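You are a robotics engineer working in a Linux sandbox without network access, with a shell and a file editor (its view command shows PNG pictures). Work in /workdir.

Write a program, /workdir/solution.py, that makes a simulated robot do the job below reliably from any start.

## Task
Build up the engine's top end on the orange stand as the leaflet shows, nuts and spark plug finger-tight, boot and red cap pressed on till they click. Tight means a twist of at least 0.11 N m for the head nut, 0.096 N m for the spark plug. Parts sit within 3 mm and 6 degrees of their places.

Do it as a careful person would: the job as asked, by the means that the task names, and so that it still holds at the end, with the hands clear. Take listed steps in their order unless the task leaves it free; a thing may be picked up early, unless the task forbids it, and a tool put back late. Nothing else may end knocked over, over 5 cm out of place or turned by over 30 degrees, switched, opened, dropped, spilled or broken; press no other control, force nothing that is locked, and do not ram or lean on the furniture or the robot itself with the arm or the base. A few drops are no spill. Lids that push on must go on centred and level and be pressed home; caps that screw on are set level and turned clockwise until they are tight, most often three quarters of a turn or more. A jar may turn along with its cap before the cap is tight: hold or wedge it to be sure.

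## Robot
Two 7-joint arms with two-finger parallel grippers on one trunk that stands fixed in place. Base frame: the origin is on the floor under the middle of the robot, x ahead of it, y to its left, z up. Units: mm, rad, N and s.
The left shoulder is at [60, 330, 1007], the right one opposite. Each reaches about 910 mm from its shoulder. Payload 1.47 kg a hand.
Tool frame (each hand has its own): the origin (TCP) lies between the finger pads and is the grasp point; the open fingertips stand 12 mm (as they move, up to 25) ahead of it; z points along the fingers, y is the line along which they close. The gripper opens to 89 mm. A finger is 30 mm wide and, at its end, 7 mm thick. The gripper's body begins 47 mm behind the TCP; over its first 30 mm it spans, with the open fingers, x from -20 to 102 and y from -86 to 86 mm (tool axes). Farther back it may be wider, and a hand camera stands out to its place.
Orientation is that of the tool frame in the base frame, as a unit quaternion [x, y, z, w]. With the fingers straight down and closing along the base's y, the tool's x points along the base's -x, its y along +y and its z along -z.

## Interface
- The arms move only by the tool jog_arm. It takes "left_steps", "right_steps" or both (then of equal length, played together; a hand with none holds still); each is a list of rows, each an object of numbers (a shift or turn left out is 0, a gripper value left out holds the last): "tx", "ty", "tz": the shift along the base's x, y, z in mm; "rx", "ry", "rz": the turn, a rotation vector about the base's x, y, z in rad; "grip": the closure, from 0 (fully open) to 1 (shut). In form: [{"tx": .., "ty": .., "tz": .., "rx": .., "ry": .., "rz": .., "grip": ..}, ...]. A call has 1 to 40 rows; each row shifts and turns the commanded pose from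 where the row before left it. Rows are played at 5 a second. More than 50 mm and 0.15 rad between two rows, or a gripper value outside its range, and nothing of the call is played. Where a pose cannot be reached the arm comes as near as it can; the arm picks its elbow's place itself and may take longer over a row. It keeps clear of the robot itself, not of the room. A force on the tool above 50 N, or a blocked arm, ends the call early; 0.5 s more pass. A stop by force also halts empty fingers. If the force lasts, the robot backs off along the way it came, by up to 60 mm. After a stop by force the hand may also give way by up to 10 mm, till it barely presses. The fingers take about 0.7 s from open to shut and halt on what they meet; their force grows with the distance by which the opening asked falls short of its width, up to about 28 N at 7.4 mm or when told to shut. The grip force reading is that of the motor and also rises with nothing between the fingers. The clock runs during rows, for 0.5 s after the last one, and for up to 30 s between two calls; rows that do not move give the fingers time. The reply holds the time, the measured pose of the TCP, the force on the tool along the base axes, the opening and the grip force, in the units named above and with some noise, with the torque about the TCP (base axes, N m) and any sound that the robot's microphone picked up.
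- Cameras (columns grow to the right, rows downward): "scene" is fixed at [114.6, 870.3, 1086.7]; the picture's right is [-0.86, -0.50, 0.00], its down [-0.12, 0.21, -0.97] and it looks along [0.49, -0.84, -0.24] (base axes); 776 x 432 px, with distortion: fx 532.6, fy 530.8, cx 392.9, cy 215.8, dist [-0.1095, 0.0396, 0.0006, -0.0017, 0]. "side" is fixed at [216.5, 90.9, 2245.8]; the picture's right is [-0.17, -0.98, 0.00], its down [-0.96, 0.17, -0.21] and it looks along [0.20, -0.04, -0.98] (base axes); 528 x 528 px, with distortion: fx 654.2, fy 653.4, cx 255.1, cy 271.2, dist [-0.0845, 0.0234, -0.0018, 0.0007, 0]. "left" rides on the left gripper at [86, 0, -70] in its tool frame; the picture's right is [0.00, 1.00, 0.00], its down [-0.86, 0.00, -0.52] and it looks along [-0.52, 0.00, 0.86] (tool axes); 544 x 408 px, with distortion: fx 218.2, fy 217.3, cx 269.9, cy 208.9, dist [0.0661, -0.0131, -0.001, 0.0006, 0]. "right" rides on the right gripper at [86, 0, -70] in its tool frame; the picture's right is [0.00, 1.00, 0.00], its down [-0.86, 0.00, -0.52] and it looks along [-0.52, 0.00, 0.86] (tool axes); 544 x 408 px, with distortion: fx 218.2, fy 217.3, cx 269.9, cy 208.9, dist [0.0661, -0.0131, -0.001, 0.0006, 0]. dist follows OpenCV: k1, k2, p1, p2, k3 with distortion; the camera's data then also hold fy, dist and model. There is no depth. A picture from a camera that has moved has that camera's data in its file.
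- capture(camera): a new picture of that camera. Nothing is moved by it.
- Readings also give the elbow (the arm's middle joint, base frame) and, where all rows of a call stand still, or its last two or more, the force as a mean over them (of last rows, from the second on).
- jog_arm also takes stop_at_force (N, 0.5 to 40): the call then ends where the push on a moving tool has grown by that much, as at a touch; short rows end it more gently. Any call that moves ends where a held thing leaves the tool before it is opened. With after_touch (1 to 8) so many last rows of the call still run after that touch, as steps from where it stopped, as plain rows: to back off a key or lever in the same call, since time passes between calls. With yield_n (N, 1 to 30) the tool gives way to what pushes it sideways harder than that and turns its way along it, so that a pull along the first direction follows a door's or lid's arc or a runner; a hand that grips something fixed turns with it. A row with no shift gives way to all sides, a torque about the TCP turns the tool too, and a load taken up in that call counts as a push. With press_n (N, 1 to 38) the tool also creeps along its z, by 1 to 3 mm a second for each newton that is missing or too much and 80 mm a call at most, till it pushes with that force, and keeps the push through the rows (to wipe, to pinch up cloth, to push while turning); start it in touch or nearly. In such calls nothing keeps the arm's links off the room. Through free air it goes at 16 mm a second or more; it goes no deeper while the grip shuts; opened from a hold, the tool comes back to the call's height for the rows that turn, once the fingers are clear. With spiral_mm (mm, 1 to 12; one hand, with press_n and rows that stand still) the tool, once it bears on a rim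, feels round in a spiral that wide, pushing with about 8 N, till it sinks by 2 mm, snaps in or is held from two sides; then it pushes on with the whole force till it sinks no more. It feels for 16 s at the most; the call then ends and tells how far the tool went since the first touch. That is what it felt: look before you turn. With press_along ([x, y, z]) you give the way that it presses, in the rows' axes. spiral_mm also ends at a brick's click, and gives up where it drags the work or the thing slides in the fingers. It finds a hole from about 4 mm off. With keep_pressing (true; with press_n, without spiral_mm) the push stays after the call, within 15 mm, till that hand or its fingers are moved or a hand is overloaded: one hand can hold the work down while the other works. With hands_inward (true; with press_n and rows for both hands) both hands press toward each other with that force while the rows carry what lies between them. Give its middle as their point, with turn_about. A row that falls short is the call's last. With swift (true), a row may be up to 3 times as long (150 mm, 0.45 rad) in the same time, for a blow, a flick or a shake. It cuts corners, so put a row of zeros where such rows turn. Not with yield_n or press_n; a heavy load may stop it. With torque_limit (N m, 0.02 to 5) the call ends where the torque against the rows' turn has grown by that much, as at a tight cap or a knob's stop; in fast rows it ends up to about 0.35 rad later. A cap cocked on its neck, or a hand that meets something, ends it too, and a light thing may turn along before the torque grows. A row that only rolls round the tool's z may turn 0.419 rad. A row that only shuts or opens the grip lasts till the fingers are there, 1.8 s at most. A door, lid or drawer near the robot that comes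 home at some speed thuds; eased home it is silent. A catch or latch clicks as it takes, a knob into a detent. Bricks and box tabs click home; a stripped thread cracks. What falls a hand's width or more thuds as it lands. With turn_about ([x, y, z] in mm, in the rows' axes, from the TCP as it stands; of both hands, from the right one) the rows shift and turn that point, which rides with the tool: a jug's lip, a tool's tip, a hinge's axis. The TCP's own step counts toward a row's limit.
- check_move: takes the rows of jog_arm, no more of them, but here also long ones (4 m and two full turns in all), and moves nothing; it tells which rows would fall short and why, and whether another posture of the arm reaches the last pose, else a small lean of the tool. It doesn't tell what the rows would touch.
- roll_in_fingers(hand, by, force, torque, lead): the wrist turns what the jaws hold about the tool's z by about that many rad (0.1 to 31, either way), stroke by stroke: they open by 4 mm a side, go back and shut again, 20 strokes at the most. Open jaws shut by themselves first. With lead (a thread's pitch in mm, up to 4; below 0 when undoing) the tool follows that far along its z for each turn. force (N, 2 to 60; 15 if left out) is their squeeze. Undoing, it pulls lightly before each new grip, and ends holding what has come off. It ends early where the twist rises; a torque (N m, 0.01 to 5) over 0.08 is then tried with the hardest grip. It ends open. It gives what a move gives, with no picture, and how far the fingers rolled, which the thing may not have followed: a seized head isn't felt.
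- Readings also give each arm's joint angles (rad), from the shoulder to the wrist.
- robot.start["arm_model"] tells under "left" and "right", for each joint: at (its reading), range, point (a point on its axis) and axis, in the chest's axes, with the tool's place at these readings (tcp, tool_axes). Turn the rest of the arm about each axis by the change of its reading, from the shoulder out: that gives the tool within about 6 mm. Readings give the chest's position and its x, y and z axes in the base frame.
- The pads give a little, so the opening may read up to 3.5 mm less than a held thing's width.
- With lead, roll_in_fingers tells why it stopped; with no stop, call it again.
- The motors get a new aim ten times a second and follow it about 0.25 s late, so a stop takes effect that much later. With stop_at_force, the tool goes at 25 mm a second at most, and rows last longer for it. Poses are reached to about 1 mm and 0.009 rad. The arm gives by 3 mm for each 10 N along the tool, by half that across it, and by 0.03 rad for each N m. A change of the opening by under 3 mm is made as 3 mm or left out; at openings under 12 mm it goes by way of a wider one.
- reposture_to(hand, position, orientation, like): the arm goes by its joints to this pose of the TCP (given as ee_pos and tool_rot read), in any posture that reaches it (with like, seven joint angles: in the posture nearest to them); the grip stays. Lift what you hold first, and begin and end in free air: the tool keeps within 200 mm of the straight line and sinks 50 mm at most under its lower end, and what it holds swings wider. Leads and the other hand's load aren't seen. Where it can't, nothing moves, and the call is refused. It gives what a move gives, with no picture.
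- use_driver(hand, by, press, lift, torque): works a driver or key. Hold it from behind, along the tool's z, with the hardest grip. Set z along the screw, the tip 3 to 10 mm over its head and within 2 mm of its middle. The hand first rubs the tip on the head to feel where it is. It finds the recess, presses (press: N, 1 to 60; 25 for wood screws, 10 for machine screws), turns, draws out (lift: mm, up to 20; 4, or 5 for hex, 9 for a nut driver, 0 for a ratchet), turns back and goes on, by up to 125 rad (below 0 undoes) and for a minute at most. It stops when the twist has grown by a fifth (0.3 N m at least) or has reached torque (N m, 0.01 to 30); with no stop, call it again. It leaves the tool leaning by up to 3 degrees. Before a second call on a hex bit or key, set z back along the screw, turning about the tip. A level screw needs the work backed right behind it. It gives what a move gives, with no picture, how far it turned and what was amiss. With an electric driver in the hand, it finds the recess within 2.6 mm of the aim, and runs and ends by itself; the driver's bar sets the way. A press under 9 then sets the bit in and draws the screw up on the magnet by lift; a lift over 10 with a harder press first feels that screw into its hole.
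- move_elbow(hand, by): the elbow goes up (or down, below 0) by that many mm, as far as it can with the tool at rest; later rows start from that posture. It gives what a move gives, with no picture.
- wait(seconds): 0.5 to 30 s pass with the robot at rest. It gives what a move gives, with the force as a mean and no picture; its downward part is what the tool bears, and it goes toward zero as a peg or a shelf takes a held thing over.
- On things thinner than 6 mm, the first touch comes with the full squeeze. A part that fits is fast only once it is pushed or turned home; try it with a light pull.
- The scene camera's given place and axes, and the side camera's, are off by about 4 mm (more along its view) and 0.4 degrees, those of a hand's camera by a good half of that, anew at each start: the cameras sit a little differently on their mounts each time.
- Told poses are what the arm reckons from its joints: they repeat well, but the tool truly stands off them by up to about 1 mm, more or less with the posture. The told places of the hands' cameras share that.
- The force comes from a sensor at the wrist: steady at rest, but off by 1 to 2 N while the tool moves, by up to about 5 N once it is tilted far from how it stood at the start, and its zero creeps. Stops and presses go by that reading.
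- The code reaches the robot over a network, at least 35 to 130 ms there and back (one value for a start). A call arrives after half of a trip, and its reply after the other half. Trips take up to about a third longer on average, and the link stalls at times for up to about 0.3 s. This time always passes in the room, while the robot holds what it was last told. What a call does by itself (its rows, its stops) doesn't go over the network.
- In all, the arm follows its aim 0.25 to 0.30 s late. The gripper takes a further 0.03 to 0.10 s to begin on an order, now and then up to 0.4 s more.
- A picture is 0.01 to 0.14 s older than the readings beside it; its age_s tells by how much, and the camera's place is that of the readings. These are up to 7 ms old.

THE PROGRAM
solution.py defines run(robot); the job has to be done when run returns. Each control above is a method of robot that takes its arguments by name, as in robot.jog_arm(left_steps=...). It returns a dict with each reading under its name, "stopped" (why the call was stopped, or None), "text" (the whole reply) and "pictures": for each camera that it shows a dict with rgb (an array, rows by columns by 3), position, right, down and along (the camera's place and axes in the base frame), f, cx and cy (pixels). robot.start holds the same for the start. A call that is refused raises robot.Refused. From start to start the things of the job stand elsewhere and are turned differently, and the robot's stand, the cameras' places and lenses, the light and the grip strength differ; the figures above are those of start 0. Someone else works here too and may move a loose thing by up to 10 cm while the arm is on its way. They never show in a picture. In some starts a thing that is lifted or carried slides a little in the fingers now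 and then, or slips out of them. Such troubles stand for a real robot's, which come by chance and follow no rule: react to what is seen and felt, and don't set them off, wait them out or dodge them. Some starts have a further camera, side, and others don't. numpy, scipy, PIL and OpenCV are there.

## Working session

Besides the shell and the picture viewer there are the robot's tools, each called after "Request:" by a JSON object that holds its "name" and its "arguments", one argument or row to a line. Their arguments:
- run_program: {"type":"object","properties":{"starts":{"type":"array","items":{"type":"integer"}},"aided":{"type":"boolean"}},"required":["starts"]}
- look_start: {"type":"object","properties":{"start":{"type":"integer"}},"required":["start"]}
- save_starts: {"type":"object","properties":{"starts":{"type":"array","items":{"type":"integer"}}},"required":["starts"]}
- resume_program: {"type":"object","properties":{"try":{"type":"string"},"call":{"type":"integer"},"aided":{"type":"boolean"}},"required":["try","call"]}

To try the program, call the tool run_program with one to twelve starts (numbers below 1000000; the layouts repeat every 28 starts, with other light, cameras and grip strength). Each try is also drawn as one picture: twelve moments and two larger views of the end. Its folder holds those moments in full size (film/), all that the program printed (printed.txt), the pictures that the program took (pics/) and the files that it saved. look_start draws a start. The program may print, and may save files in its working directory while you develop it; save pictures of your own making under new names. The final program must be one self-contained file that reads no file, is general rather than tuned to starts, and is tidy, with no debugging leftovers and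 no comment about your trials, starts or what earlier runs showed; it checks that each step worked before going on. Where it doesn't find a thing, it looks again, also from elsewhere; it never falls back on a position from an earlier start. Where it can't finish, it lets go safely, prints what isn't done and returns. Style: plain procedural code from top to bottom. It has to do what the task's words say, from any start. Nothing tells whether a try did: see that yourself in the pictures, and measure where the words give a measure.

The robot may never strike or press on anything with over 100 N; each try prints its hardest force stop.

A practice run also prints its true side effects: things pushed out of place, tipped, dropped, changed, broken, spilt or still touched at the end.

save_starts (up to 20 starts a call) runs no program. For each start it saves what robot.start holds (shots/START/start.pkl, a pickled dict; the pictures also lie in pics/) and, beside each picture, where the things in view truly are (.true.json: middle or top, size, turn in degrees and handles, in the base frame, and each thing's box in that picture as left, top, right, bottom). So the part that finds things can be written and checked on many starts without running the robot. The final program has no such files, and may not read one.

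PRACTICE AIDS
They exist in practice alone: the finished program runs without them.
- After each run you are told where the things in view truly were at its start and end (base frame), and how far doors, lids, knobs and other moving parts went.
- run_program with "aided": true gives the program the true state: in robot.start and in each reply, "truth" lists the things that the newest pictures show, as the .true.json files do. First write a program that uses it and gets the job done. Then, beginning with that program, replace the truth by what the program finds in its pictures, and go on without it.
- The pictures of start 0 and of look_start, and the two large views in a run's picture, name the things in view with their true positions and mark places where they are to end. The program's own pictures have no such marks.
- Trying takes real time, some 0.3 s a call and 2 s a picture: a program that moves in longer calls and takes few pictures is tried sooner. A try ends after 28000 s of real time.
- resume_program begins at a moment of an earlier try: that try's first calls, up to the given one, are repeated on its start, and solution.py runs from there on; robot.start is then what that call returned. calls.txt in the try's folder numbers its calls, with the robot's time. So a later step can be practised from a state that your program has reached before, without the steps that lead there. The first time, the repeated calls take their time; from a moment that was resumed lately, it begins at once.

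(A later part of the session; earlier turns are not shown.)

```bash
cd /workdir; cat src/c_models.py src/d_find.py
```

```text
# ---------------------------------------------------------------- models
# A part's own frame: the origin is the middle of its underside as it is fitted, z is up.

STUDS = [(32, -32), (-32, 32), (32, 32), (-32, -32)]  # the first two take the dowels
BOARD = 9.0         # heights over the bench
PLATE = 12.0
DECK = 76.0
STUD_TOP = 167.0
NECK_TOP = 75.0
NECK = (0, -73)
GASKET = 1.4        # thicknesses
BARREL = 60.0
HEAD_PLATE = 14.0
HEAD = 25.5


def model(solids, edges=(), marks=()):
    corners = np.vstack([body["corners"] for body in solids])
    middle = np.array([0, 0, (corners[:, 2].min() + corners[:, 2].max()) / 2])
    return {"solids": solids, "edges": list(edges), "marks": list(marks), "middle": middle, "corners": corners}


def face_mark(points, shade, side=1):
    """Points of a level face that show a shade to a camera which sees that face."""
    return {"points": points, "normals": np.tile(UP * side, (len(points), 1)), "shade": shade, "upper": False}


def side_mark(radius, heights, shade):
    """Points round a shiny cylinder; only those on its upper side show the shade."""
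    points = np.vstack([circle(radius, z, sides=12) for z in heights])
    return {"points": points, "normals": unit(points * [1, 1, 0]), "shade": shade, "upper": True}


def sideways(radius, x0, x1, z):
    """A cylinder along x."""
    return solid(*[circle(radius, x, sides=16)[:, [2, 0, 1]] + [0, 0, z] for x in (x0, x1)])


def engine_model():
    studs = [solid(circle(3.8, DECK, x, y, 12), circle(3.8, STUD_TOP - 4.5, x, y, 12), circle(3, STUD_TOP, x, y, 12))
             for x, y in STUDS]
    solids = [block(-75, 75, -92, 62, 0, PLATE), block(-43, 43, -43, 43, PLATE, DECK, 8), post(23.5, DECK, 117),
              block(-24, 24, -92, -42, PLATE, 63), post(13, 63, NECK_TOP, *NECK),
              sideways(30, -54, 54, 42), sideways(6, -68, 68, 42)] + studs
    return model(solids, [rim(oblong(-43, 43, -43, 43, DECK, 8), "any")] + [outline(stud, "any") for stud in studs])


def gasket_model(shade):
    holes = [circle(26.5, GASKET)] + [circle(6.5, GASKET, x, y) for x, y in STUDS]
    return model([block(-43, 43, -43, 43, 0, GASKET, 10)],
                 [rim(oblong(-43, 43, -43, 43, GASKET, 10), shade, GASKET)]
                 + [rim(hole, shade, GASKET, hole=True) for hole in holes])


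def barrel_model():
    port = sideways(13, 40, 58, 30)
    port_top = np.array([[x, y, 30 + np.sqrt(169 - y * y)] for x in (52, 54, 56) for y in (-8, -4, 0, 4, 8)])
    holes = [circle(23.75, BARREL)] + [circle(radius, BARREL, *stud)
                                       for radius, stud in zip((6.2, 6.2, 4.5, 4.5), STUDS)]
    edges = [rim(oblong(-43.2, 43.2, -43.2, 43.2, BARREL, 10), "light")]
    return model([block(-43, 43, -43, 43, 0, BARREL, 10), block(-46, 46, -46, 46, 8, 53, 12), port],
                 edges + [rim(hole, "light", hole=True) for hole in holes], [face_mark(port_top, "grey")])


def head_model():
    plate = block(-47.7, 47.7, -47.7, 47.7, 0, HEAD_PLATE, 15)
    fins = [(x, 46.5, HEAD) for x in (-19, -9.5, 0, 9.5, 19)] + [(x, 17, HEAD - 2) for x in (-38, -28.3, 28.3, 38)]
    solids = [plate, post(13, HEAD_PLATE, HEAD)] + [block(x - 1.2, x + 1.2, -y, y, HEAD_PLATE, z) for x, y, z in fins]
    holes = [circle(5.2, HEAD)] + [circle(4.5, HEAD_PLATE, x, y) for x, y in STUDS]
    edges = [outline(plate, "any")] + [rim(hole, "light", hole=True) for hole in holes]
    edges += [rim(oblong(x - 1.2, x + 1.2, -y, y, z), "light") for x, y, z in fins if abs(x) > 15]
    return model(solids, edges, [face_mark(circle(9, HEAD), "grey")])


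def round_model(profile, shade, marks=()):
    """A convex turned part, from the radius, height and number of sides at each step of its profile."""
    body = solid(*[circle(radius, z, sides=sides) for radius, z, sides in profile])
    return model([body], [outline(body, shade)], marks)


def dowel_model():
    body = post(5.8, 0, 16)
    marks = [side_mark(5.8, (4, 8, 12), "bright grey")]
    for z, side in ((0, -1), (16, 1)):
        marks += [face_mark(circle(5.3, z, sides=12), "bright grey", side),
                  face_mark(circle(1.5, z, sides=12), "black", side)]
    return model([body], [outline(body, "any"), rim(circle(4, 16), "light", hole=True), rim(circle(4, 0), "light")],
                 marks)


def washer_model():
    return model([post(8.5, 0, 2)], [rim(circle(8.5, 2), "warm", 2), rim(circle(4.5, 2), "warm", hole=True)])


def plug_model():
    thread, ceramic, terminal = post(5, 0, 12), post(5.3, 28, 51), post(1.9, 51, 59.5)
    return model([thread, post(6.5, 12, 17.5), post(9.2, 17.5, 28, sides=6), ceramic, terminal],
                 [outline(body, "any") for body in (thread, ceramic, terminal)],
                 [side_mark(5.3, (33, 40, 47), "bright grey"), side_mark(5, (3, 8), "grey")])


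def board_model(side, holders):
    """A parts board with two rails toward one side and its white holders (x, y, radius, height)."""
    rails = [block(x - 3, x + 3, 76 * side - 39, 76 * side + 39, BOARD, BOARD + 8) for x in (41, 109)]
    posts = [post(radius, BOARD, BOARD + height, x, y, 12) for x, y, radius, height in holders]
    tops = np.array([[x, y, BOARD + height] for x, y, radius, height in holders if radius < 4])
    return model([block(-150, 150, -150, 150, 0, BOARD)] + rails + posts,
                 [rim(oblong(-150, 150, -150, 150, BOARD), "wood", BOARD)] + [outline(body, "grey") for body in posts],
                 [face_mark(tops, "white")])


BOARDS = [board_model(1, [(-45, y, 3.3, 5) for y in (80, 20, -40, -100)] + [(-108, -90, 9.5, 13)]),
          board_model(-1, [(x, y, radius, height) for y in (100, 40, -20, -80)
                           for x, radius, height in ((-100, 3.3, 5), (-35, 6.5, 8), (-35, 3.3, 12))])]

MODELS = {
    "engine": engine_model(),
    "barrel": barrel_model(),
    "head": head_model(),
    "base gasket": gasket_model("green"),
    "head gasket": gasket_model("warm"),
    "cap": round_model([(15.4, 0, 24), (15.4, 13.5, 24)], "warm"),
    "boot": round_model([(9.75, 0, 24), (9.75, 37, 24), (5.5, 44, 24)], "black"),
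    "nut": round_model([(7.5, 0, 6), (7.5, 23, 6), (5, 26, 12), (2.5, 27.5, 12)], "brass",
                       [face_mark(circle(1.5, 0, sides=12), "hole", -1), face_mark(circle(2, 27.5, sides=12), "lit")]),
    "plug": plug_model(),
    "washer": washer_model(),
    "dowel": dowel_model(),
}


def fingertip(opening):
    """How far ahead of the TCP the fingertips stand."""
    return 12 + 55 * (np.sqrt(1 - ((opening / 2 - 8.98) / 55) ** 2) - 0.7644)


def finger_solids(opening, closed=None):
    """Both fingers at an opening, or the room they sweep as they close from there."""
    closed = closed or opening
    inner, half, tip = closed / 2, opening / 2, fingertip(closed)
    solids = [block(-15, 15, inner, half + 7.2, tip - 40, tip),
              block(-15, 15, inner, half + 13, tip - 40, tip - 9),
              solid(oblong(-15, 15, half, half + 20, tip - 38), oblong(-15, 15, 15, half + 40, tip - 60),
                    oblong(-15, 15, 15, half + 40, tip - 78))]
    return solids + [solid(body["corners"] * [1, -1, 1]) for body in solids]


HAND_SOLIDS = [block(-20, 20, -50, 50, -83, -47), block(-30, 30, -50, 50, -140, -86), post(46, -300, -135, sides=12),
               block(-56, -28, -25, 25, -127, -86), block(66, 106, -20, 20, -92, -50),
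               solid(oblong(70, 95, -8, 8, -80), oblong(25, 45, -8, 8, -130))]
# ---------------------------------------------------------------- finding things

# kind: how many, the shade of its patch in a picture, that patch's height, and its least and greatest length
WANTED = {
    "barrel": (1, "bright grey", 69, 65, 125),
    "head": (1, "grey", 28, 75, 135),
    "base gasket": (1, "green", 16, 60, 115),
    "head gasket": (1, "copper", 14, 60, 115),
    "cap": (1, "red", 16, 22, 55),
    "boot": (1, "black", 16, 18, 70),
    "nut": (4, "brass", 12, 12, 65),
    "plug": (1, "grey", 15, 15, 80),
    "washer": (4, "copper", 18, 10, 26),
    "dowel": (4, "grey", 18, 7, 32),
}
SHIFTS = np.array(list(itertools.product(range(-9, 10), range(-9, 10), [0])), float)
LEAST_SCORE = 0.25
SYMMETRY = {"barrel": 360, "head": 180, "base gasket": 90, "head gasket": 90}  # the other parts are round
LYING_RADIUS = {"boot": 9.75, "nut": 6.5, "plug": 8.0, "dowel": 6.0}


def thing(kind, pose, shape=None, score=1.0):
    return {"kind": kind, "pose": pose, "model": shape or MODELS[kind], "score": score}


def middle_of(item):
    return carry(item["pose"], item["model"]["middle"])


def footprint(view, items, grow=0):
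    """The pixels that these things cover."""
    mask = np.zeros(view["size"][::-1], np.uint8)
    for item in items:
        for body in item["model"]["solids"]:
            corners = carry(item["pose"], body["corners"])
            if ((corners - view["eye"][:3, 3]) @ view["eye"][:3, 2]).min() > 5:
                spots = np.clip(pixels(view, corners), -2000, 2000)
                cv2.fillConvexPoly(mask, cv2.convexHull(np.round(spots).astype(np.int32)), 1)
    return cv2.dilate(mask, np.ones((2 * grow + 1, 2 * grow + 1), np.uint8)) > 0


def on_level(view, spots, z):
    """Where the rays through these pixels meet a level plane."""
    lens = np.array([[view["focal"][0], 0, view["centre"][0]], [0, view["focal"][1], view["centre"][1]], [0, 0, 1]])
    flat = cv2.undistortPoints(spots.reshape(-1, 1, 2).astype(float), lens, np.array(view["dist"], float))[:, 0]
    rays = np.c_[flat, np.ones(len(flat))] @ view["eye"][:3, :3].T
    eye = view["eye"][:3, 3]
    return eye + rays * ((z - eye[2]) / np.minimum(rays[:, 2], -0.05))[:, None]


def patches(view, shade, z, known, closing=1):
    """The patches of a shade that no known thing explains: middle, length, width and direction on a level."""
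    mask = view["shades"][shade] > 0.5
    mask &= ~footprint(view, view["own"] + known, 1)
    mask[-30:] = False
    mask = cv2.morphologyEx(mask.astype(np.uint8), cv2.MORPH_CLOSE, np.ones((closing, closing), np.uint8))
    mask = cv2.morphologyEx(mask, cv2.MORPH_OPEN, np.ones((3, 3), np.uint8))
    found = []
    for contour in cv2.findContours(mask, cv2.RETR_EXTERNAL, cv2.CHAIN_APPROX_NONE)[0]:
        (x, y), (length, width), angle = cv2.minAreaRect(on_level(view, contour, z)[:, :2].astype(np.float32))
        if width > length:
            length, width, angle = width, length, angle + 90
        place = np.array([x, y, z])
        found.append({"place": place, "length": length, "width": width, "angle": angle,
                      "range": np.linalg.norm(place - view["eye"][:3, 3]), "view": view})
    return found


def ground(world, place):
    """The height of the board or the bench under a place."""
    on_board = any((np.abs(carry(np.linalg.inv(board["pose"]), place)[:2]) < 150).all() for board in world["boards"])
    return world["bench"] + BOARD * on_board


def standing(place, z, angle=0.0):
    return frame([place[0], place[1], z], turn("z", angle))


def lying(kind, place, z, angle, pitch=0.0):
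    rotation = turn("z", angle) @ turn("y", 90 - pitch) @ turn("z", 30)
    return frame(np.r_[place[:2], z + LYING_RADIUS[kind]] - rotation @ MODELS[kind]["middle"], rotation)


def leaning(kind, place, bench):
    """The poses of a round part that has slid half off a board."""
    rotations = [turn("z", angle) @ turn("y", 33) for angle in range(0, 360, 45)]
    return [frame(np.r_[place[:2], bench + 14] - rotation @ MODELS[kind]["middle"], rotation) for rotation in rotations]


def settled(world, kind, pose):
    """The pose of a flat part, tipped and lowered till it rests on the boards and their holders."""
    level, planes = standing(pose[:3, 3], 0, bearing(pose[:3, 0])), MODELS[kind]["solids"][0]["planes"]
    points = np.array(list(itertools.product(range(-48, 49, 2), range(-48, 49, 2), [0.5])))
    points = points[(points @ planes[:, :3].T + planes[:, 3] < 0).all(1) & (np.hypot(*points.T[:2]) > 26)]
    cells = np.clip(np.rint(carry(level, points)[:, :2]), world["low"], world["high"] - 1) - world["low"]
    heights = world["floor"][tuple(cells.astype(int).T)]
    z, *slope = linprog([1, 0, 0], -np.c_[np.ones(len(points)), points[:, :2]], -heights, bounds=(None, None)).x
    return level @ frame(UP * z, Rotation.from_rotvec([slope[1], -slope[0], 0]).as_matrix())


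def guesses(world, kind, patch):
    """The poses that a patch could stand for, each with how far off it may be."""
    place, angle = patch["place"], patch["angle"]
    floor = ground(world, place)
    by_an_edge = any(ground(world, place + 20 * heading(way)) != floor for way in range(0, 360, 45))
    upright, loose = [8, 8, 1.5, 0.5, 0.5, 1], [8, 8, 3, 12, 12, 15]
    if kind in ("barrel", "head"):
        poses = [standing(place, floor, angle + turned) for turned in range(0, SYMMETRY[kind], 90)]
        poses += [pose for pose in (settled(world, kind, pose) for pose in poses) if pose[2, 2] < 0.998]
        return [(pose, [10, 10, 3, 5, 5, 10]) for pose in poses]
    if kind.endswith("gasket"):
        return [(standing(place, place[2], angle), [10, 10, 6, 8, 8, 10])]
    if kind == "washer":
        return [(standing(place, floor + lift), [6, 6, 1.5, 3, 3, 1]) for lift in (8, 0)]
    floors = [world["bench"], world["bench"] + BOARD] if by_an_edge else [floor]
    result = [(standing(place, z), upright) for z in floors]
    if kind == "cap":
        return result + [(pose, loose) for pose in leaning(kind, place, world["bench"]) if by_an_edge]
    if kind == "dowel":
        return result + [(lying(kind, place, floor, angle + turned), loose)
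                         for turned in (0, 45, 90, 135) if patch["width"] > 7]
    spare = abs(patch["length"] - 2 * MODELS[kind]["middle"][2]) / 2
    rests = [(z, 0) for z in floors] + [(world["bench"] + 5, pitch) for pitch in (-25, 25) if by_an_edge]
    for along, (z, pitch), turned in itertools.product((0,) if spare < 6 else (-spare, 0, spare), rests, (0, 180)):
        result.append((lying(kind, place + along * heading(angle), z, angle + turned, pitch), loose))
    return result


def views_of(views, place, most=4):
    """The nearest views that have this place in their picture."""
    place = np.asarray(place, float)[None]
    seeing = [view for view in views
              if in_picture(view, pixels(view, place))[0] and not hidden(view, place, view["own"])[0]]
    return sorted(seeing, key=lambda view: np.linalg.norm(view["eye"][:3, 3] - place))[:most]


def neighbours(items, place, within=170):
    return [item for item in items if np.linalg.norm((middle_of(item) - place)[:2]) < within]


def detect(world, kind, views, known, count):
    """Up to so many things of a kind in the views, the surest first."""
    _, shade, height, shortest, longest = WANTED[kind]
    masked = known + (holders(world) if kind in ("dowel", "plug") else [])
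    seeds = [patch for view in views
             for patch in patches(view, shade, world["bench"] + height, masked, 5 if shortest > 50 else 1)
             if shortest < patch["length"] < longest and patch["range"] < 430]
    found, tried = [], []
    for patch in sorted(seeds, key=lambda patch: patch["range"]):
        place = patch["place"]
        if sum(np.linalg.norm(place - other) < 10 for other in tried) >= 2:
            continue
        if any(np.linalg.norm((middle_of(item) - place)[:2]) < 9 and item["score"] > 0.7 for item in found):
            continue
        tried.append(place)
        seeing, near = views_of(views, place, 3) or [patch["view"]], neighbours(known, place)
        for guess, spread in guesses(world, kind, patch):
            spans = (6, 5, 4, 3, 2, 2)
            if kind in ("dowel", "plug"):
                match = likeness(MODELS[kind], guess, seeing, near, SHIFTS) - 0.005 * np.linalg.norm(SHIFTS, axis=1)
                guess, spans = shifted(guess, SHIFTS[match.argmax()]), spans[3:]
            pose, score, in_sight = fit(MODELS[kind], guess, seeing, spread, near, spans)
            if in_sight > 0.3:
                found.append(thing(kind, pose, score=score))
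    kept = []
    for item in sorted(found, key=lambda item: -item["score"]):
        apart = all(np.linalg.norm(middle_of(item) - middle_of(other)) > 11 for other in kept)
        if apart and len(kept) < count and item["score"] > LEAST_SCORE:
            kept.append(item)
    return kept


def top_map(views, shade, z, low, high, known):
    """A shade on a level plane, 1 mm a cell, as most of the views that see each cell have it."""
    grid = np.dstack(np.meshgrid(np.arange(low[0], high[0], 4.0), np.arange(low[1], high[1], 4.0), [z], indexing="ij"))
    size = (4 * grid.shape[1], 4 * grid.shape[0])
    total, weight = np.zeros(size[::-1], np.float32), np.zeros(size[::-1], np.float32)
    for view in views:
        spots = cv2.resize(pixels(view, grid + [1.5, 1.5, 0]).astype(np.float32), size)
        free = ~footprint(view, view["own"] + known, 1)
        seen = in_picture(view, spots) * sample(free.astype(np.float32), spots)
        total += seen * sample(view["shades"][shade], spots)
        weight += seen
    return total / np.maximum(weight, 0.5), weight > 0.5


def find_engine(shape, views, bench, low, high):
    """The engine's pose and its score, from the orange plate that shows round it."""
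    orange = np.max([top_map([view], "warm", bench + PLATE, low, high, [])[0] for view in views], axis=0)[::4, ::4]
    cells = np.dstack(np.meshgrid(*[np.arange(-140, 141, 4.0)] * 2, [0], indexing="ij"))
    matches = []
    for angle in range(0, 360, 5):
        x, y, _ = np.moveaxis(cells @ turn("z", angle), 2, 0)
        on_plate = (np.abs(x) < 75) & (np.abs(y + 15) < 77)
        covered = ((np.abs(x) < 50) & (np.abs(y) < 43)) | ((np.abs(x) < 24) & (y < 0))
        template = np.where(on_plate & ~covered, 1, -1 * ((np.abs(x) < 95) & (np.abs(y + 15) < 97)))
        match = cv2.filter2D(orange, -1, template.astype(np.float32), borderType=cv2.BORDER_CONSTANT)
        matches.append((match.max(), angle, low + 4 * np.array(np.unravel_index(match.argmax(), match.shape))))
    plate = rim(oblong(-74.5, 74.5, -91.5, 61.5, PLATE), "warm", PLATE)
    shape = dict(shape, edges=shape["edges"] + [plate])
    fits = [fit(shape, frame(np.r_[place, bench], turn("z", angle)), views, [10, 10, 3, 0.1, 0.1, 6],
                spans=(10, 8, 6, 4, 3, 2, 2))[:2]
            for _, angle, place in sorted(matches, key=lambda match: -match[0])[:8]]
    return max(fits, key=lambda result: result[1])


def find_boards(views, engine, low, high):
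    """The two parts boards."""
    bench = engine["pose"][2, 3]
    wood, _ = top_map(views, "wood", bench + BOARD, low, high, [engine])
    mask = cv2.morphologyEx((wood > 0.5).astype(np.uint8), cv2.MORPH_OPEN, np.ones((9, 9), np.uint8))
    boards = []
    for contour in cv2.findContours(mask, cv2.RETR_EXTERNAL, cv2.CHAIN_APPROX_NONE)[0]:
        place, sides, angle = cv2.minAreaRect((contour[:, 0, ::-1] + low).astype(np.float32))
        if not 250 < min(sides) <= max(sides) < 360:
            continue
        seeing = views_of(views, np.r_[place, bench], 5) or views
        pose = fit(dict(BOARDS[0], edges=BOARDS[0]["edges"][:1]), standing(place, bench, angle), seeing,
                   [15, 15, 0.3, 0.05, 0.05, 4], [engine], (14, 8, 4, 2))[0]
        ways = [(shape, pose @ frame(rotation=turn("z", turned))) for shape in BOARDS for turned in range(0, 360, 90)]
        shape, pose = max(ways, key=lambda way: likeness(*way, seeing, [engine])[0])
        pose, score, _ = fit(shape, pose, seeing, [2, 2, 0.3, 0.05, 0.05, 1], [engine], (3, 2))
        boards.append(thing("board", pose, shape, score))
    return sorted(boards, key=lambda board: -board["score"])[:2]


def holders(world):
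    """The white pins and sockets on the boards, which could be taken for small parts."""
    return [thing("holders", board["pose"], model(board["model"]["solids"][3:])) for board in world["boards"]]


def find_clutter(world, views, known):
    """Blocks round what else is on the bench: low ones for coloured things, a slope for the leaflet."""
    low, high, bench = world["low"], world["high"], world["bench"]
    clutter = []
    for shade, closing in (("brass", 9), ("white", 31)):
        mask = (top_map(views, shade, bench + 5, low, high, known)[0] > 0.5).astype(np.uint8)
        mask = cv2.morphologyEx(cv2.erode(mask, np.ones((3, 3))), cv2.MORPH_CLOSE, np.ones((closing, closing)))
        for contour in cv2.findContours(mask, cv2.RETR_EXTERNAL, cv2.CHAIN_APPROX_SIMPLE)[0]:
            base = np.c_[contour[:, 0, ::-1] + low, np.full(len(contour), bench)]
            if cv2.contourArea(contour) < 1500:
                continue
            if shade == "brass":
                clutter.append(thing("rag", np.eye(4), model([solid(base, base + 60 * UP)])))
            elif base[:, 0].min() > world["engine"]["pose"][0, 3] + 90 and np.ptp(base[:, 1]) > 120:
                clutter.append(thing("leaflet", np.eye(4), model([solid(base, base + [60, 0, 270])])))
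    return clutter
```

```bash
cd /workdir; cat src/e_space.py src/f_plan.py
```

```text
# ---------------------------------------------------------------- free space and reach

MARGINS = {"bare": 0, "tight": 1, "easy": 3, "wide": 7}  # by how much things are widened in the height maps
CLEARANCE = 1.2  # under the fingertips


def surface(solids, spacing):
    """Points all over these solids, their corners and edges first."""
    corners, edges, faces = [body["corners"] for body in solids], [], []
    for triangle in np.vstack([points[ConvexHull(points).simplices] for points in corners]):
        count = int(np.ptp(triangle, axis=0).max() / spacing) + 1
        weights = np.array([(i, j, count - i - j) for i in range(count + 1) for j in range(count + 1 - i)]) / count
        edges.append(weights[weights.min(1) == 0] @ triangle)
        faces.append(weights[weights.min(1) > 0] @ triangle)
    points = np.vstack(corners + edges + faces)
    return points[np.unique(np.floor(points / spacing), axis=0, return_index=True)[1]].astype(np.float32)


@functools.lru_cache(None)
def hand_points(opening, closed):
    """Points on the fingertips, and on the rest of the hand, in the tool's frame."""
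    solids = finger_solids(opening, closed)
    return surface(solids[:2] + solids[3:5], 3), surface(solids[2::3] + HAND_SOLIDS, 10)


def everything(world, but=None):
    things = world["boards"] + world["clutter"] + world["parts"] + [world["engine"]]
    return [item for item in things if item and item is not but]


def free_space(world, things):
    """Height maps of these things on the bench, 1 mm a cell."""
    low = world["low"]
    heights = np.full((world["high"] - low).astype(int), world["bench"], np.float32)
    for item in things:
        for body in item["model"]["solids"]:
            corners = carry(item["pose"], body["corners"])
            mask = np.zeros(heights.shape, np.uint8)
            hull = cv2.convexHull(np.rint(corners[:, :2] - low)[:, ::-1].astype(np.int32))
            y, x, width, height = cv2.boundingRect(cv2.fillConvexPoly(mask, hull, 1))
            cells = np.argwhere(mask[x:x + height, y:y + width]) + [x, y]
            planes = body["planes"] @ np.linalg.inv(item["pose"])
            planes = planes[planes[:, 2] > 0.15]
            tops = -(((cells + low) @ planes[:, :2].T + planes[:, 3]) / planes[:, 2])
            heights[tuple(cells.T)] = np.maximum(heights[tuple(cells.T)], tops.min(1, initial=corners[:, 2].max()))
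    space = {name: cv2.dilate(heights, cv2.getStructuringElement(cv2.MORPH_ELLIPSE, (2 * by + 1, 2 * by + 1)))
             for name, by in MARGINS.items()}
    return dict(space, low=low)


def gaps(space, margin, poses, points):
    """For each pose, the least height of the points over a height map."""
    heights, result = space[margin], []
    for start in range(0, len(poses), 500):
        some = poses[start:start + 500].astype(np.float32)
        x, y, z = np.moveaxis(some[:, :3, :3] @ points.T + some[:, :3, 3:], 1, 0)
        rows = np.clip(x + float(0.5 - space["low"][0]), 0, heights.shape[0] - 1).astype(np.int32)
        columns = np.clip(y + float(0.5 - space["low"][1]), 0, heights.shape[1] - 1).astype(np.int32)
        result.append((z - heights.ravel()[rows * heights.shape[1] + columns]).min(1))
    return np.concatenate(result)


def headroom(space, poses, opening, closed, slack=0):
    """How far the hand could sink from each pose: at most, and with room to spare round the fingers."""
    tips, rest = hand_points(opening, closed)
    body = gaps(space, "easy" if slack else "wide", poses, rest) - 3
    return [np.minimum(gaps(space, margin, poses, tips) - CLEARANCE, body) for margin in ("tight", "easy")]


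def spare_reach(shoulder, poses):
    """How much farther the arm could stretch at these poses of its tool."""
    arm = poses[..., :3, 3] - 247 * poses[..., :3, 2] - shoulder
    along = (arm * poses[..., :3, 2]).sum(-1)
    across = np.sqrt(np.maximum((arm * arm).sum(-1) - along ** 2, 0))
    return 649 - np.hypot(across - 76, along)


def twist(shoulder, poses):
    """How far the tool is rolled from having its camera on the side away from the shoulder."""
    x, z = poses[..., :3, 0], poses[..., :3, 2]
    level = x + x[..., 2:] / (1.001 - z[..., 2:]) * (z - UP)
    return wrapped(bearing(level) - bearing(poses[..., :3, 3] - shoulder))


def strain(shoulder, poses, rise, slack):
    """A cost for how awkward these poses, and the same ones raised, are for the arm; infinite if it can't."""
    raised = poses.copy()
    raised[..., 2, 3] += rise
    spare = np.minimum(spare_reach(shoulder, poses), spare_reach(shoulder, raised))
    rolled = np.abs(twist(shoulder, poses))
    aside = np.linalg.norm(np.cross(poses[..., :3, 2], unit((poses[..., :3, 3] - shoulder) * LEVEL)) * UP, axis=-1)
    cost = np.maximum(25 - spare, 0) / 25 + np.maximum(rolled - 110, 0) / 30 + np.maximum(300 - 649 + spare, 0) / 50
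    return np.where((spare > 6 - 3 * slack) & (rolled < 158 + 3 * slack), cost + aside ** 2, np.inf)


def swing(pose):
    """The rotation vector by which the tool leans from straight down."""
    return unit(np.cross(-UP, pose[:3, 2])) * np.arccos(np.clip(-pose[2, 2], -1, 1))


def route(space, shoulder, start, goal, points, pull):
    """Poses from over the start to over the goal that keep the points clear of the bench's things.

    The way bends toward the shoulder by pull, and the tool never rolls through the wrist's dead side.
    """
    ends = np.array([start, goal])
    swings, twists = np.array([swing(start), swing(goal)]), twist(shoulder, ends)
    turning = np.degrees(np.linalg.norm(swings[1] - swings[0])) + abs(twists[1] - twists[0])
    share = np.linspace(0, 1, int(max(np.linalg.norm(goal[:3, 3] - start[:3, 3]) / 12, turning / 2.5, pull / 5)) + 2)
    weights = np.c_[1 - share, share]
    places = weights @ ends[:, :3, 3]
    places += pull * np.sin(np.pi * share)[:, None] * unit((shoulder - places) * LEVEL)
    rolls = turn("z", (weights @ twists + bearing(places - shoulder))[:, None])
    poses = np.array([frame(place, Rotation.from_rotvec(lean).as_matrix() @ roll @ DOWN)
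                      for place, lean, roll in zip(places, weights @ swings, rolls)])
    length = np.linalg.norm((goal - start)[:2, 3]) + 2 * turning + pull
    for _ in range(2):
        clear = poses[:, 2, 3] - gaps(space, "wide", poses, points) + min(4 + length / 5, 25)
        poses[:, 2, 3] = np.maximum(poses[:, 2, 3], maximum_filter1d(clear, 9))
        inward = unit((shoulder - poses[:, :3, 3]) * LEVEL)
        poses[:, :3, 3] += inward * np.maximum(4 - spare_reach(shoulder, poses), 0)[:, None]
    return poses

# ---------------------------------------------------------------- planning grasps

ANY_WAY = tuple(range(0, 180, 15))


def grip_kind(site, width, half, turns=ANY_WAY, depth=7.0, slide=12, lean=37.5, enough=1.0, least=0.4,
              thin=False, keep_off=(), cost=0.0):
    """A way to hold a part.

    The pads close along the y axis of the site (a pose in the part's frame, which may be turned about the
    part's axis) on faces that reach half = (x, z) from it. The fingertips may reach depth past the site and
    slide aside from it. They should cover enough of those faces, no less than the least share of that, and
    none of the points to keep off. For a thin part they may go down till they touch what it lies on.
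    """
    faces = np.array(list(itertools.product(np.linspace(-half[0], half[0], 7), [0], np.linspace(-half[1], half[1], 7))))
    return {"site": site, "width": width, "faces": faces, "turns": turns, "depth": depth, "enough": enough,
            "least": least, "thin": thin, "keep off": np.reshape(keep_off, (-1, 3)), "cost": cost,
            "slides": np.arange(-slide, slide + 1, 3), "leans": np.arange(-min(lean, 30), lean + 1, 7.5)}


def end_pinch(length):
    return grip_kind(frame(UP * length / 2, turn("x", 90)), length, (2, 2), (0,), 5.0, 6, 15, cost=2.0)


GASKET_GRIPS = [grip_kind(frame(UP * 0.7), 86.0, (30, 0), (0, 90), 11.0, 27, 45, 0.42, thin=True),
                grip_kind(frame((0, 32.4, 0.7)), 21.2, (13, 0), (0, 90, 180, 270), 6.0, 0, 7.5, thin=True, cost=1.0)]
GRIPS = {
    "cap": [grip_kind(frame(UP * 7), 31.0, (0, 5.5), depth=6.0)],
    "dowel": [grip_kind(frame(UP * 8), 12.0, (0, 6)), end_pinch(16.0)],
    "base gasket": GASKET_GRIPS,
    "barrel": [grip_kind(frame((0, 32.3, 54)), 27.0, (11, 5), (0, 90, 180, 270), 9.5, 0, 15)],
    "head gasket": GASKET_GRIPS,
    "head": [grip_kind(frame(UP * 19.3), 78.4, (12, 3), (90,), 4.0, 12, 45, 0.6, 0.2)],
    "washer": [grip_kind(frame(UP), 17.0, (1, 0.5), depth=3.5, slide=9, lean=15, least=0.7, thin=True)],
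    "nut": [grip_kind(frame(UP * 12), 15.0, (0, 10)), end_pinch(27.5)],
    "plug": [grip_kind(frame(UP * 40), 10.5, (0, 10), keep_off=[(x, 0, -12) for x in (-8, 0, 8)]),
             grip_kind(frame(UP * 23), 17.5, (0, 4), cost=0.5)],
    "boot": [grip_kind(frame(UP * 26), 19.5, (0, 10), depth=8.5)],
}


def is_round(kind):
    return kind not in SYMMETRY


def levelled(item):
    """A part's pose; a round one that doesn't stand upright is rolled so that its y axis is level."""
    axis = item["pose"][:3, 2]
    if not is_round(item["kind"]) or abs(axis[2]) > 0.97:
        return item["pose"]
    y = unit(np.cross(UP, axis))
    return frame(item["pose"][:3, 3], np.c_[np.cross(y, axis), y, axis])


def insets(poses, points, width):
    """How far inside the pads' outline the points lie, for each pose of the tool."""
    local = (points - poses[:, None, :3, 3]) @ poses[:, :3, :3]
    return np.minimum(15 - np.abs(local[..., 0]), fingertip(width) - local[..., 2])


def grasps_at(space, site, up, grip):
    """The free grasps at one site of a part: poses of the tool, openings, widths, touches and costs."""
    width, poses, costs = grip["width"], [], []
    for across in (site[:3, 1], -site[:3, 1]):
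        axes = np.c_[np.cross(across, up), across, up]
        for lean in grip["leans"]:
            rotation = axes @ turn("y", -lean) @ DOWN
            corner = 15 * abs(np.sin(np.radians(lean)))
            for slide in grip["slides"]:
                tip = site[:3, 3] + axes @ (slide, 0, corner - grip["depth"])
                poses.append(frame(tip - fingertip(width) * rotation[:, 2], rotation))
                costs.append(grip["cost"] + max(lean, -1.5 * lean) / 30 + abs(slide) / 60 + 3 * abs(across[2]))
    poses, found = np.array(poses), []
    for play, extra in ((14, 0.0), (7, 0.7)):
        opening = min(width + play, OPEN)
        at_most, easily = headroom(space, poses, opening, width)
        for higher in (0, 2, 4, -CLEARANCE)[:3 + grip["thin"]]:
            rise, touching = np.maximum(-at_most, 0) + higher, higher < 0
            raised = poses.copy()
            raised[:, :3, 3] += np.outer(rise, up)
            covered = ramp(insets(raised, carry(site, grip["faces"]), width), 0, 3.5).mean(1) / grip["enough"]
            good = (covered > 0.15) & (at_most < 0) if touching else covered > grip["least"]
            good &= (insets(raised, carry(site, grip["keep off"]), width) < -1.5).all(1)
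            cost = costs + 3 * np.maximum(1 - covered, 0) + extra + 1.0 * (easily + rise < -0.5) + 0.7 * touching
            found += [(pose, opening, width, touching, price) for pose, price in zip(raised[good], cost[good])]
        poses, costs = poses[at_most < -1], np.array(costs)[at_most < -1]
        if opening == OPEN or not len(poses):
            break
    return found


def grasps(space, item, like=None):
    """The free grasps of a part; with like, only those that close much as that pose of the tool does."""
    found = []
    for grip in GRIPS[item["kind"]]:
        for angle in grip["turns"]:
            site = levelled(item) @ frame(rotation=turn("z", angle)) @ grip["site"]
            up = unit(UP - site[2, 1] * site[:3, 1]) if is_round(item["kind"]) else site[:3, 2]
            if abs(site[2, 1]) < 0.35 and (like is None or abs(site[:3, 1] @ like[:3, 1]) > 0.97):
                found += grasps_at(space, site, up, grip)
    return found


def alike(kind, pose, steps=15):
    """The poses in which a part fills the same place."""
    poses = [pose @ frame(rotation=turn("z", angle)) for angle in range(0, 360, SYMMETRY.get(kind, steps))]
    if kind == "dowel":
        poses += [other @ frame(UP * 16, DOWN) for other in poses]
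    return np.array(poses)


def awkwardness(job, hand, poses, rise, slack=0):
    """The arm's strain at these poses; infinite near a pose that it has failed to reach."""
    cost = strain(job["shoulders"][hand], poses, rise, slack)
    for pose in job["banned"][hand]:
        near = np.linalg.norm((poses - pose)[:, :2, 3], axis=1) < 50
        cost[near & (apart(poses[:, :3, :3], pose[:3, :3]) < 20)] = np.inf
    return cost


def best_release(job, space, hand, holds, widths, costs, goal, slack=0):
    """Which hold to use and at which target, so that the hand is free and in reach there.

    A hold is the tool's pose in the part's frame. The goal has the targets (poses of the part), how far over
    them the part comes in, how far over them it may be let go, and the cost of each mm of that.
    Returns the whole cost, the hold's number, the tool's pose at the target and how far over it to let go.
    """
    poses = (goal["targets"] @ holds[:, None]).reshape(-1, 4, 4)
    index = np.arange(len(poses)) // len(goal["targets"])
    least = costs[index] + awkwardness(job, hand, poses, goal["entry"] + 10, slack)
    least[(poses[:, 2, 2] > 0.3) | (poses[:, 2, 0] < -0.7)] = np.inf  # the fingers up, or the camera underneath
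    order, best = np.argsort(least), (11.0 + 3 * slack, None, None, None)
    for start in range(0, len(order), 600):
        some = order[start:start + 600]
        some = some[least[some] < best[0]]
        for width in set(widths[index[some]]):
            group = some[widths[index[some]] == width]
            at_most, easily = headroom(space, poses[group], min(width + 6, OPEN), width, slack)
            drop = np.maximum(-at_most, 0)
            cost = least[group] + np.minimum(goal["drop cost"] * drop, 4) + 0.7 * (easily + drop < -0.5)
            cost += np.where(drop > goal["drop"] + slack, np.inf, 2.0 * (drop > goal["drop"]))
            if cost.min() < best[0]:
                best = (cost.min(), index[group][cost.argmin()], poses[group][cost.argmin()], drop[cost.argmin()])
        if not len(some):
            break
    return best


def best_plan(job, item, goal, hands=HANDS, like=None):
    """The easiest way for one hand to take a part and bring it to the goal, or None.

    With like, the tool is to take it turned much as in that pose.
    """
    space = free_space(job, everything(job, but=item))
    found, plans = grasps(space, item, like), []
    if not found:
        return None
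    poses, openings, widths, touches, costs = map(np.array, zip(*found))
    for hand in hands:
        turning = apart(poses[:, :3, :3], tool_pose(job, hand)[:3, :3])
        cost = costs + awkwardness(job, hand, poses, 50) + turning / 400
        if like is not None:
            cost += np.linalg.norm((poses - like)[:, :3, 3], axis=1) / 60
        some = np.flatnonzero(np.isfinite(cost) & (like is None or apart(poses[:, :3, :3], like[:3, :3]) < 18))
        holds = np.linalg.inv(levelled(item)) @ poses[some]
        whole, chosen, release, _ = best_release(job, space, hand, holds, widths[some], cost[some], goal)
        if chosen is not None:
            best = some[chosen]
            plans.append({"cost": whole, "hand": hand, "item": item, "pose": poses[best], "release": release,
                          "opening": openings[best], "width": widths[best], "touching": touches[best]})
    return min(plans, key=lambda plan: plan["cost"], default=None)


def step(kind, spot, seat, entry, press, drop=0.5, drop_cost=0.0, tight=None):
    """A part's way onto the engine, with heights over the bench.

    It comes in at the entry and is pushed toward its seat with press. It may be let go up to drop over the seat.
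    A screwed part then goes on down till it is tight.
    """
    return {"kind": kind, "seat": frame((*spot, seat)), "entry": entry - seat, "press": press,
            "drop": drop, "drop cost": drop_cost, "tight": frame((*spot, tight or seat))}


CLICKING = ("cap", "boot")
BARREL_TOP = DECK + GASKET + BARREL
HEAD_FOOT = BARREL_TOP + GASKET
STEPS = (
    [step("cap", NECK, 64.3, NECK_TOP, 25)]
    + [step("dowel", stud, DECK - 8, STUD_TOP, 5, 85, 0.01) for stud in STUDS[:2]]
    + [step("base gasket", (0, 0), DECK, STUD_TOP, 5, 75, 0.25), step("barrel", (0, 0), DECK + GASKET, STUD_TOP, 8)]
    + [step("dowel", stud, BARREL_TOP - 8, STUD_TOP, 5, 28, 0.03) for stud in STUDS[:2]]
    + [step("head gasket", (0, 0), BARREL_TOP, STUD_TOP, 5, 22, 0.25), step("head", (0, 0), HEAD_FOOT, STUD_TOP, 8)]
    + [step("washer", stud, HEAD_FOOT + HEAD_PLATE, STUD_TOP, 0, 13.4, 0.1) for stud in STUDS]
    + [step("nut", stud, STUD_TOP - 4.5, STUD_TOP, 4, tight=HEAD_FOOT + HEAD_PLATE + 2) for stud in STUDS]
    + [step("plug", (0, 0), HEAD_FOOT + 20.2, HEAD_FOOT + HEAD, 4, tight=HEAD_FOOT + 14.7),
       step("boot", (0, 0), HEAD_FOOT + 45.7, HEAD_FOOT + 74.7, 25)]
)


def goal_of(job, task):
    return dict(task, targets=alike(task["kind"], job["engine"]["pose"] @ task["seat"]))


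def with_part(whole, kind, pose):
    """A model with a part added at a pose in its frame."""
    def moved(body):
        return solid(carry(pose, body["corners"]))

    edges = [outline(moved(edge["body"]), edge["shade"]) if "body" in edge else
             {**edge, "from": carry(pose, edge["from"]), "to": carry(pose, edge["to"])}
             for edge in MODELS[kind]["edges"] if kind in SYMMETRY or kind == "plug"]
    return model(whole["solids"] + [moved(body) for body in MODELS[kind]["solids"]], whole["edges"] + edges)


def screwing_poses(engine):
    """The tool straight over each stud and rolled all round, as when it turns a nut."""
    return np.array([engine @ frame((*stud, STUD_TOP + 26), turn("z", angle) @ DOWN)
                     for stud in STUDS for angle in range(0, 360, 20)])


def swept_plate(engine, shift):
    corners = carry(engine["pose"], oblong(-79, 79, -96, 66, 0))
    return np.vstack([corners, corners + shift])


def highest_within(space, corners):
    """The highest point of a height map inside the hull of these corners."""
    mask = np.zeros(space["tight"].shape, np.uint8)
    cv2.fillConvexPoly(mask, cv2.convexHull(np.rint(corners[:, :2] - space["low"])[:, ::-1].astype(np.int32)), 1)
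    return space["tight"][mask > 0].max()


def best_slide(job):
    """The hand that is to turn the nuts, and the least slide of the stand that lets it reach every stud."""
    engine, options = job["engine"], []
    fixed = free_space(job, job["boards"] + job["clutter"])
    loose = free_space(job, job["parts"])
    for hand, shift in itertools.product(HANDS, itertools.product(range(-160, 1, 5), range(-30, 31, 5), [0])):
        poses = screwing_poses(shifted(engine["pose"], shift))
        lack = max(12 - spare_reach(job["shoulders"][hand], poses[::18]).min(), 0)
        options.append((np.linalg.norm(shift) + 20 * lack, hand, np.array(shift, float), poses))
    best = (np.inf, HANDS[0], np.zeros(3))
    for cost, hand, shift, poses in sorted(options, key=lambda option: option[0]):
        if cost > best[0]:
            break
        way = swept_plate(engine, shift)
        if shift.any() and highest_within(fixed, way) > job["bench"] + 1:
            continue
        cost += 30 * (shift.any() and highest_within(loose, way) > job["bench"] + 1)
        cost += 200 * (gaps(fixed, "wide", poses, hand_points(27, 27)[1]).min() < 10)
        best = min(best, (cost, hand, shift), key=lambda option: option[0])
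    return best[1:]


def resting(item):
    """How a part would rest flat at the origin, its far end or its x axis toward +x."""
    kind = item["kind"]
    return lying(kind, np.zeros(3), 0, 0) if kind in LYING_RADIUS and abs(item["pose"][2, 2]) < 0.8 else np.eye(4)


def free_places(job, things, size, inside):
    """Some places so far inside the boards that have so much room to these things, the nearer ones first."""
    space, places = free_space(job, things), []
    room = cv2.distanceTransform((space["wide"] < job["bench"] + BOARD + 1).astype(np.uint8), cv2.DIST_L2, 5)
    for _, board in itertools.product(range(3), job["boards"]):
        cells = np.argwhere(room > size)
        offsets = (cells + space["low"] - board["pose"][:2, 3]) @ board["pose"][:2, :2]
        cells = cells[np.abs(offsets).max(1) < 150 - inside]
        if len(cells):
            best = cells[(np.minimum(room[tuple(cells.T)], size + 17) - 0.1 * cells[:, 0]).argmax()]
            places.append(np.r_[best + space["low"], job["bench"] + BOARD])
            cv2.circle(room, best[::-1].tolist(), 60, 0, -1)
    return places


def goal_aside(job, item):
    """Free places on the boards where a part can be laid down. A gasket may lie on a holder or over an edge."""
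    kind, rest = item["kind"], levelled(dict(item, pose=resting(item)))
    size = np.abs(item["model"]["corners"] - item["model"]["middle"]).max() + 6
    angles = range(-90, 91, 30) if rest[2, 2] < 0.8 else range(0, 360, 30)
    if kind.endswith("gasket"):
        places = free_places(job, [other for other in everything(job, item) if other["kind"] != "board"], size, 10)
        targets = [settled(job, kind, standing(place, 0, angle)) for place in places for angle in angles]
    else:
        places = free_places(job, everything(job, item), size, 30)
        targets = [frame(place, turn("z", angle)) @ rest for place in places for angle in angles]
    return {"targets": np.reshape(targets, (-1, 4, 4)), "entry": 30, "drop": 4.0, "drop cost": 0.3}


def plan_aside(job, item, onward=None):
    """A plan and a goal for laying a part aside; if it can be done, to where it can be taken on to the onward goal."""
    goal = goal_aside(job, item)
    left = dict(job, parts=[other for other in job["parts"] if other is not item])
    for _ in range(12 if onward else 0):
        plan = best_plan(job, item, goal)
        if plan is None:
            break
        target = plan["release"] @ np.linalg.inv(plan["pose"]) @ levelled(item)
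        alike_ones = np.array([np.abs(alike(item["kind"], other) - target).max((1, 2)).min() < 0.1
                               for other in goal["targets"]])
        if best_plan(left, dict(item, pose=target), onward):
            return plan, dict(goal, targets=goal["targets"][alike_ones])
        goal = dict(goal, targets=goal["targets"][~alike_ones])
    goal = goal_aside(job, item)
    return best_plan(job, item, goal), goal
```

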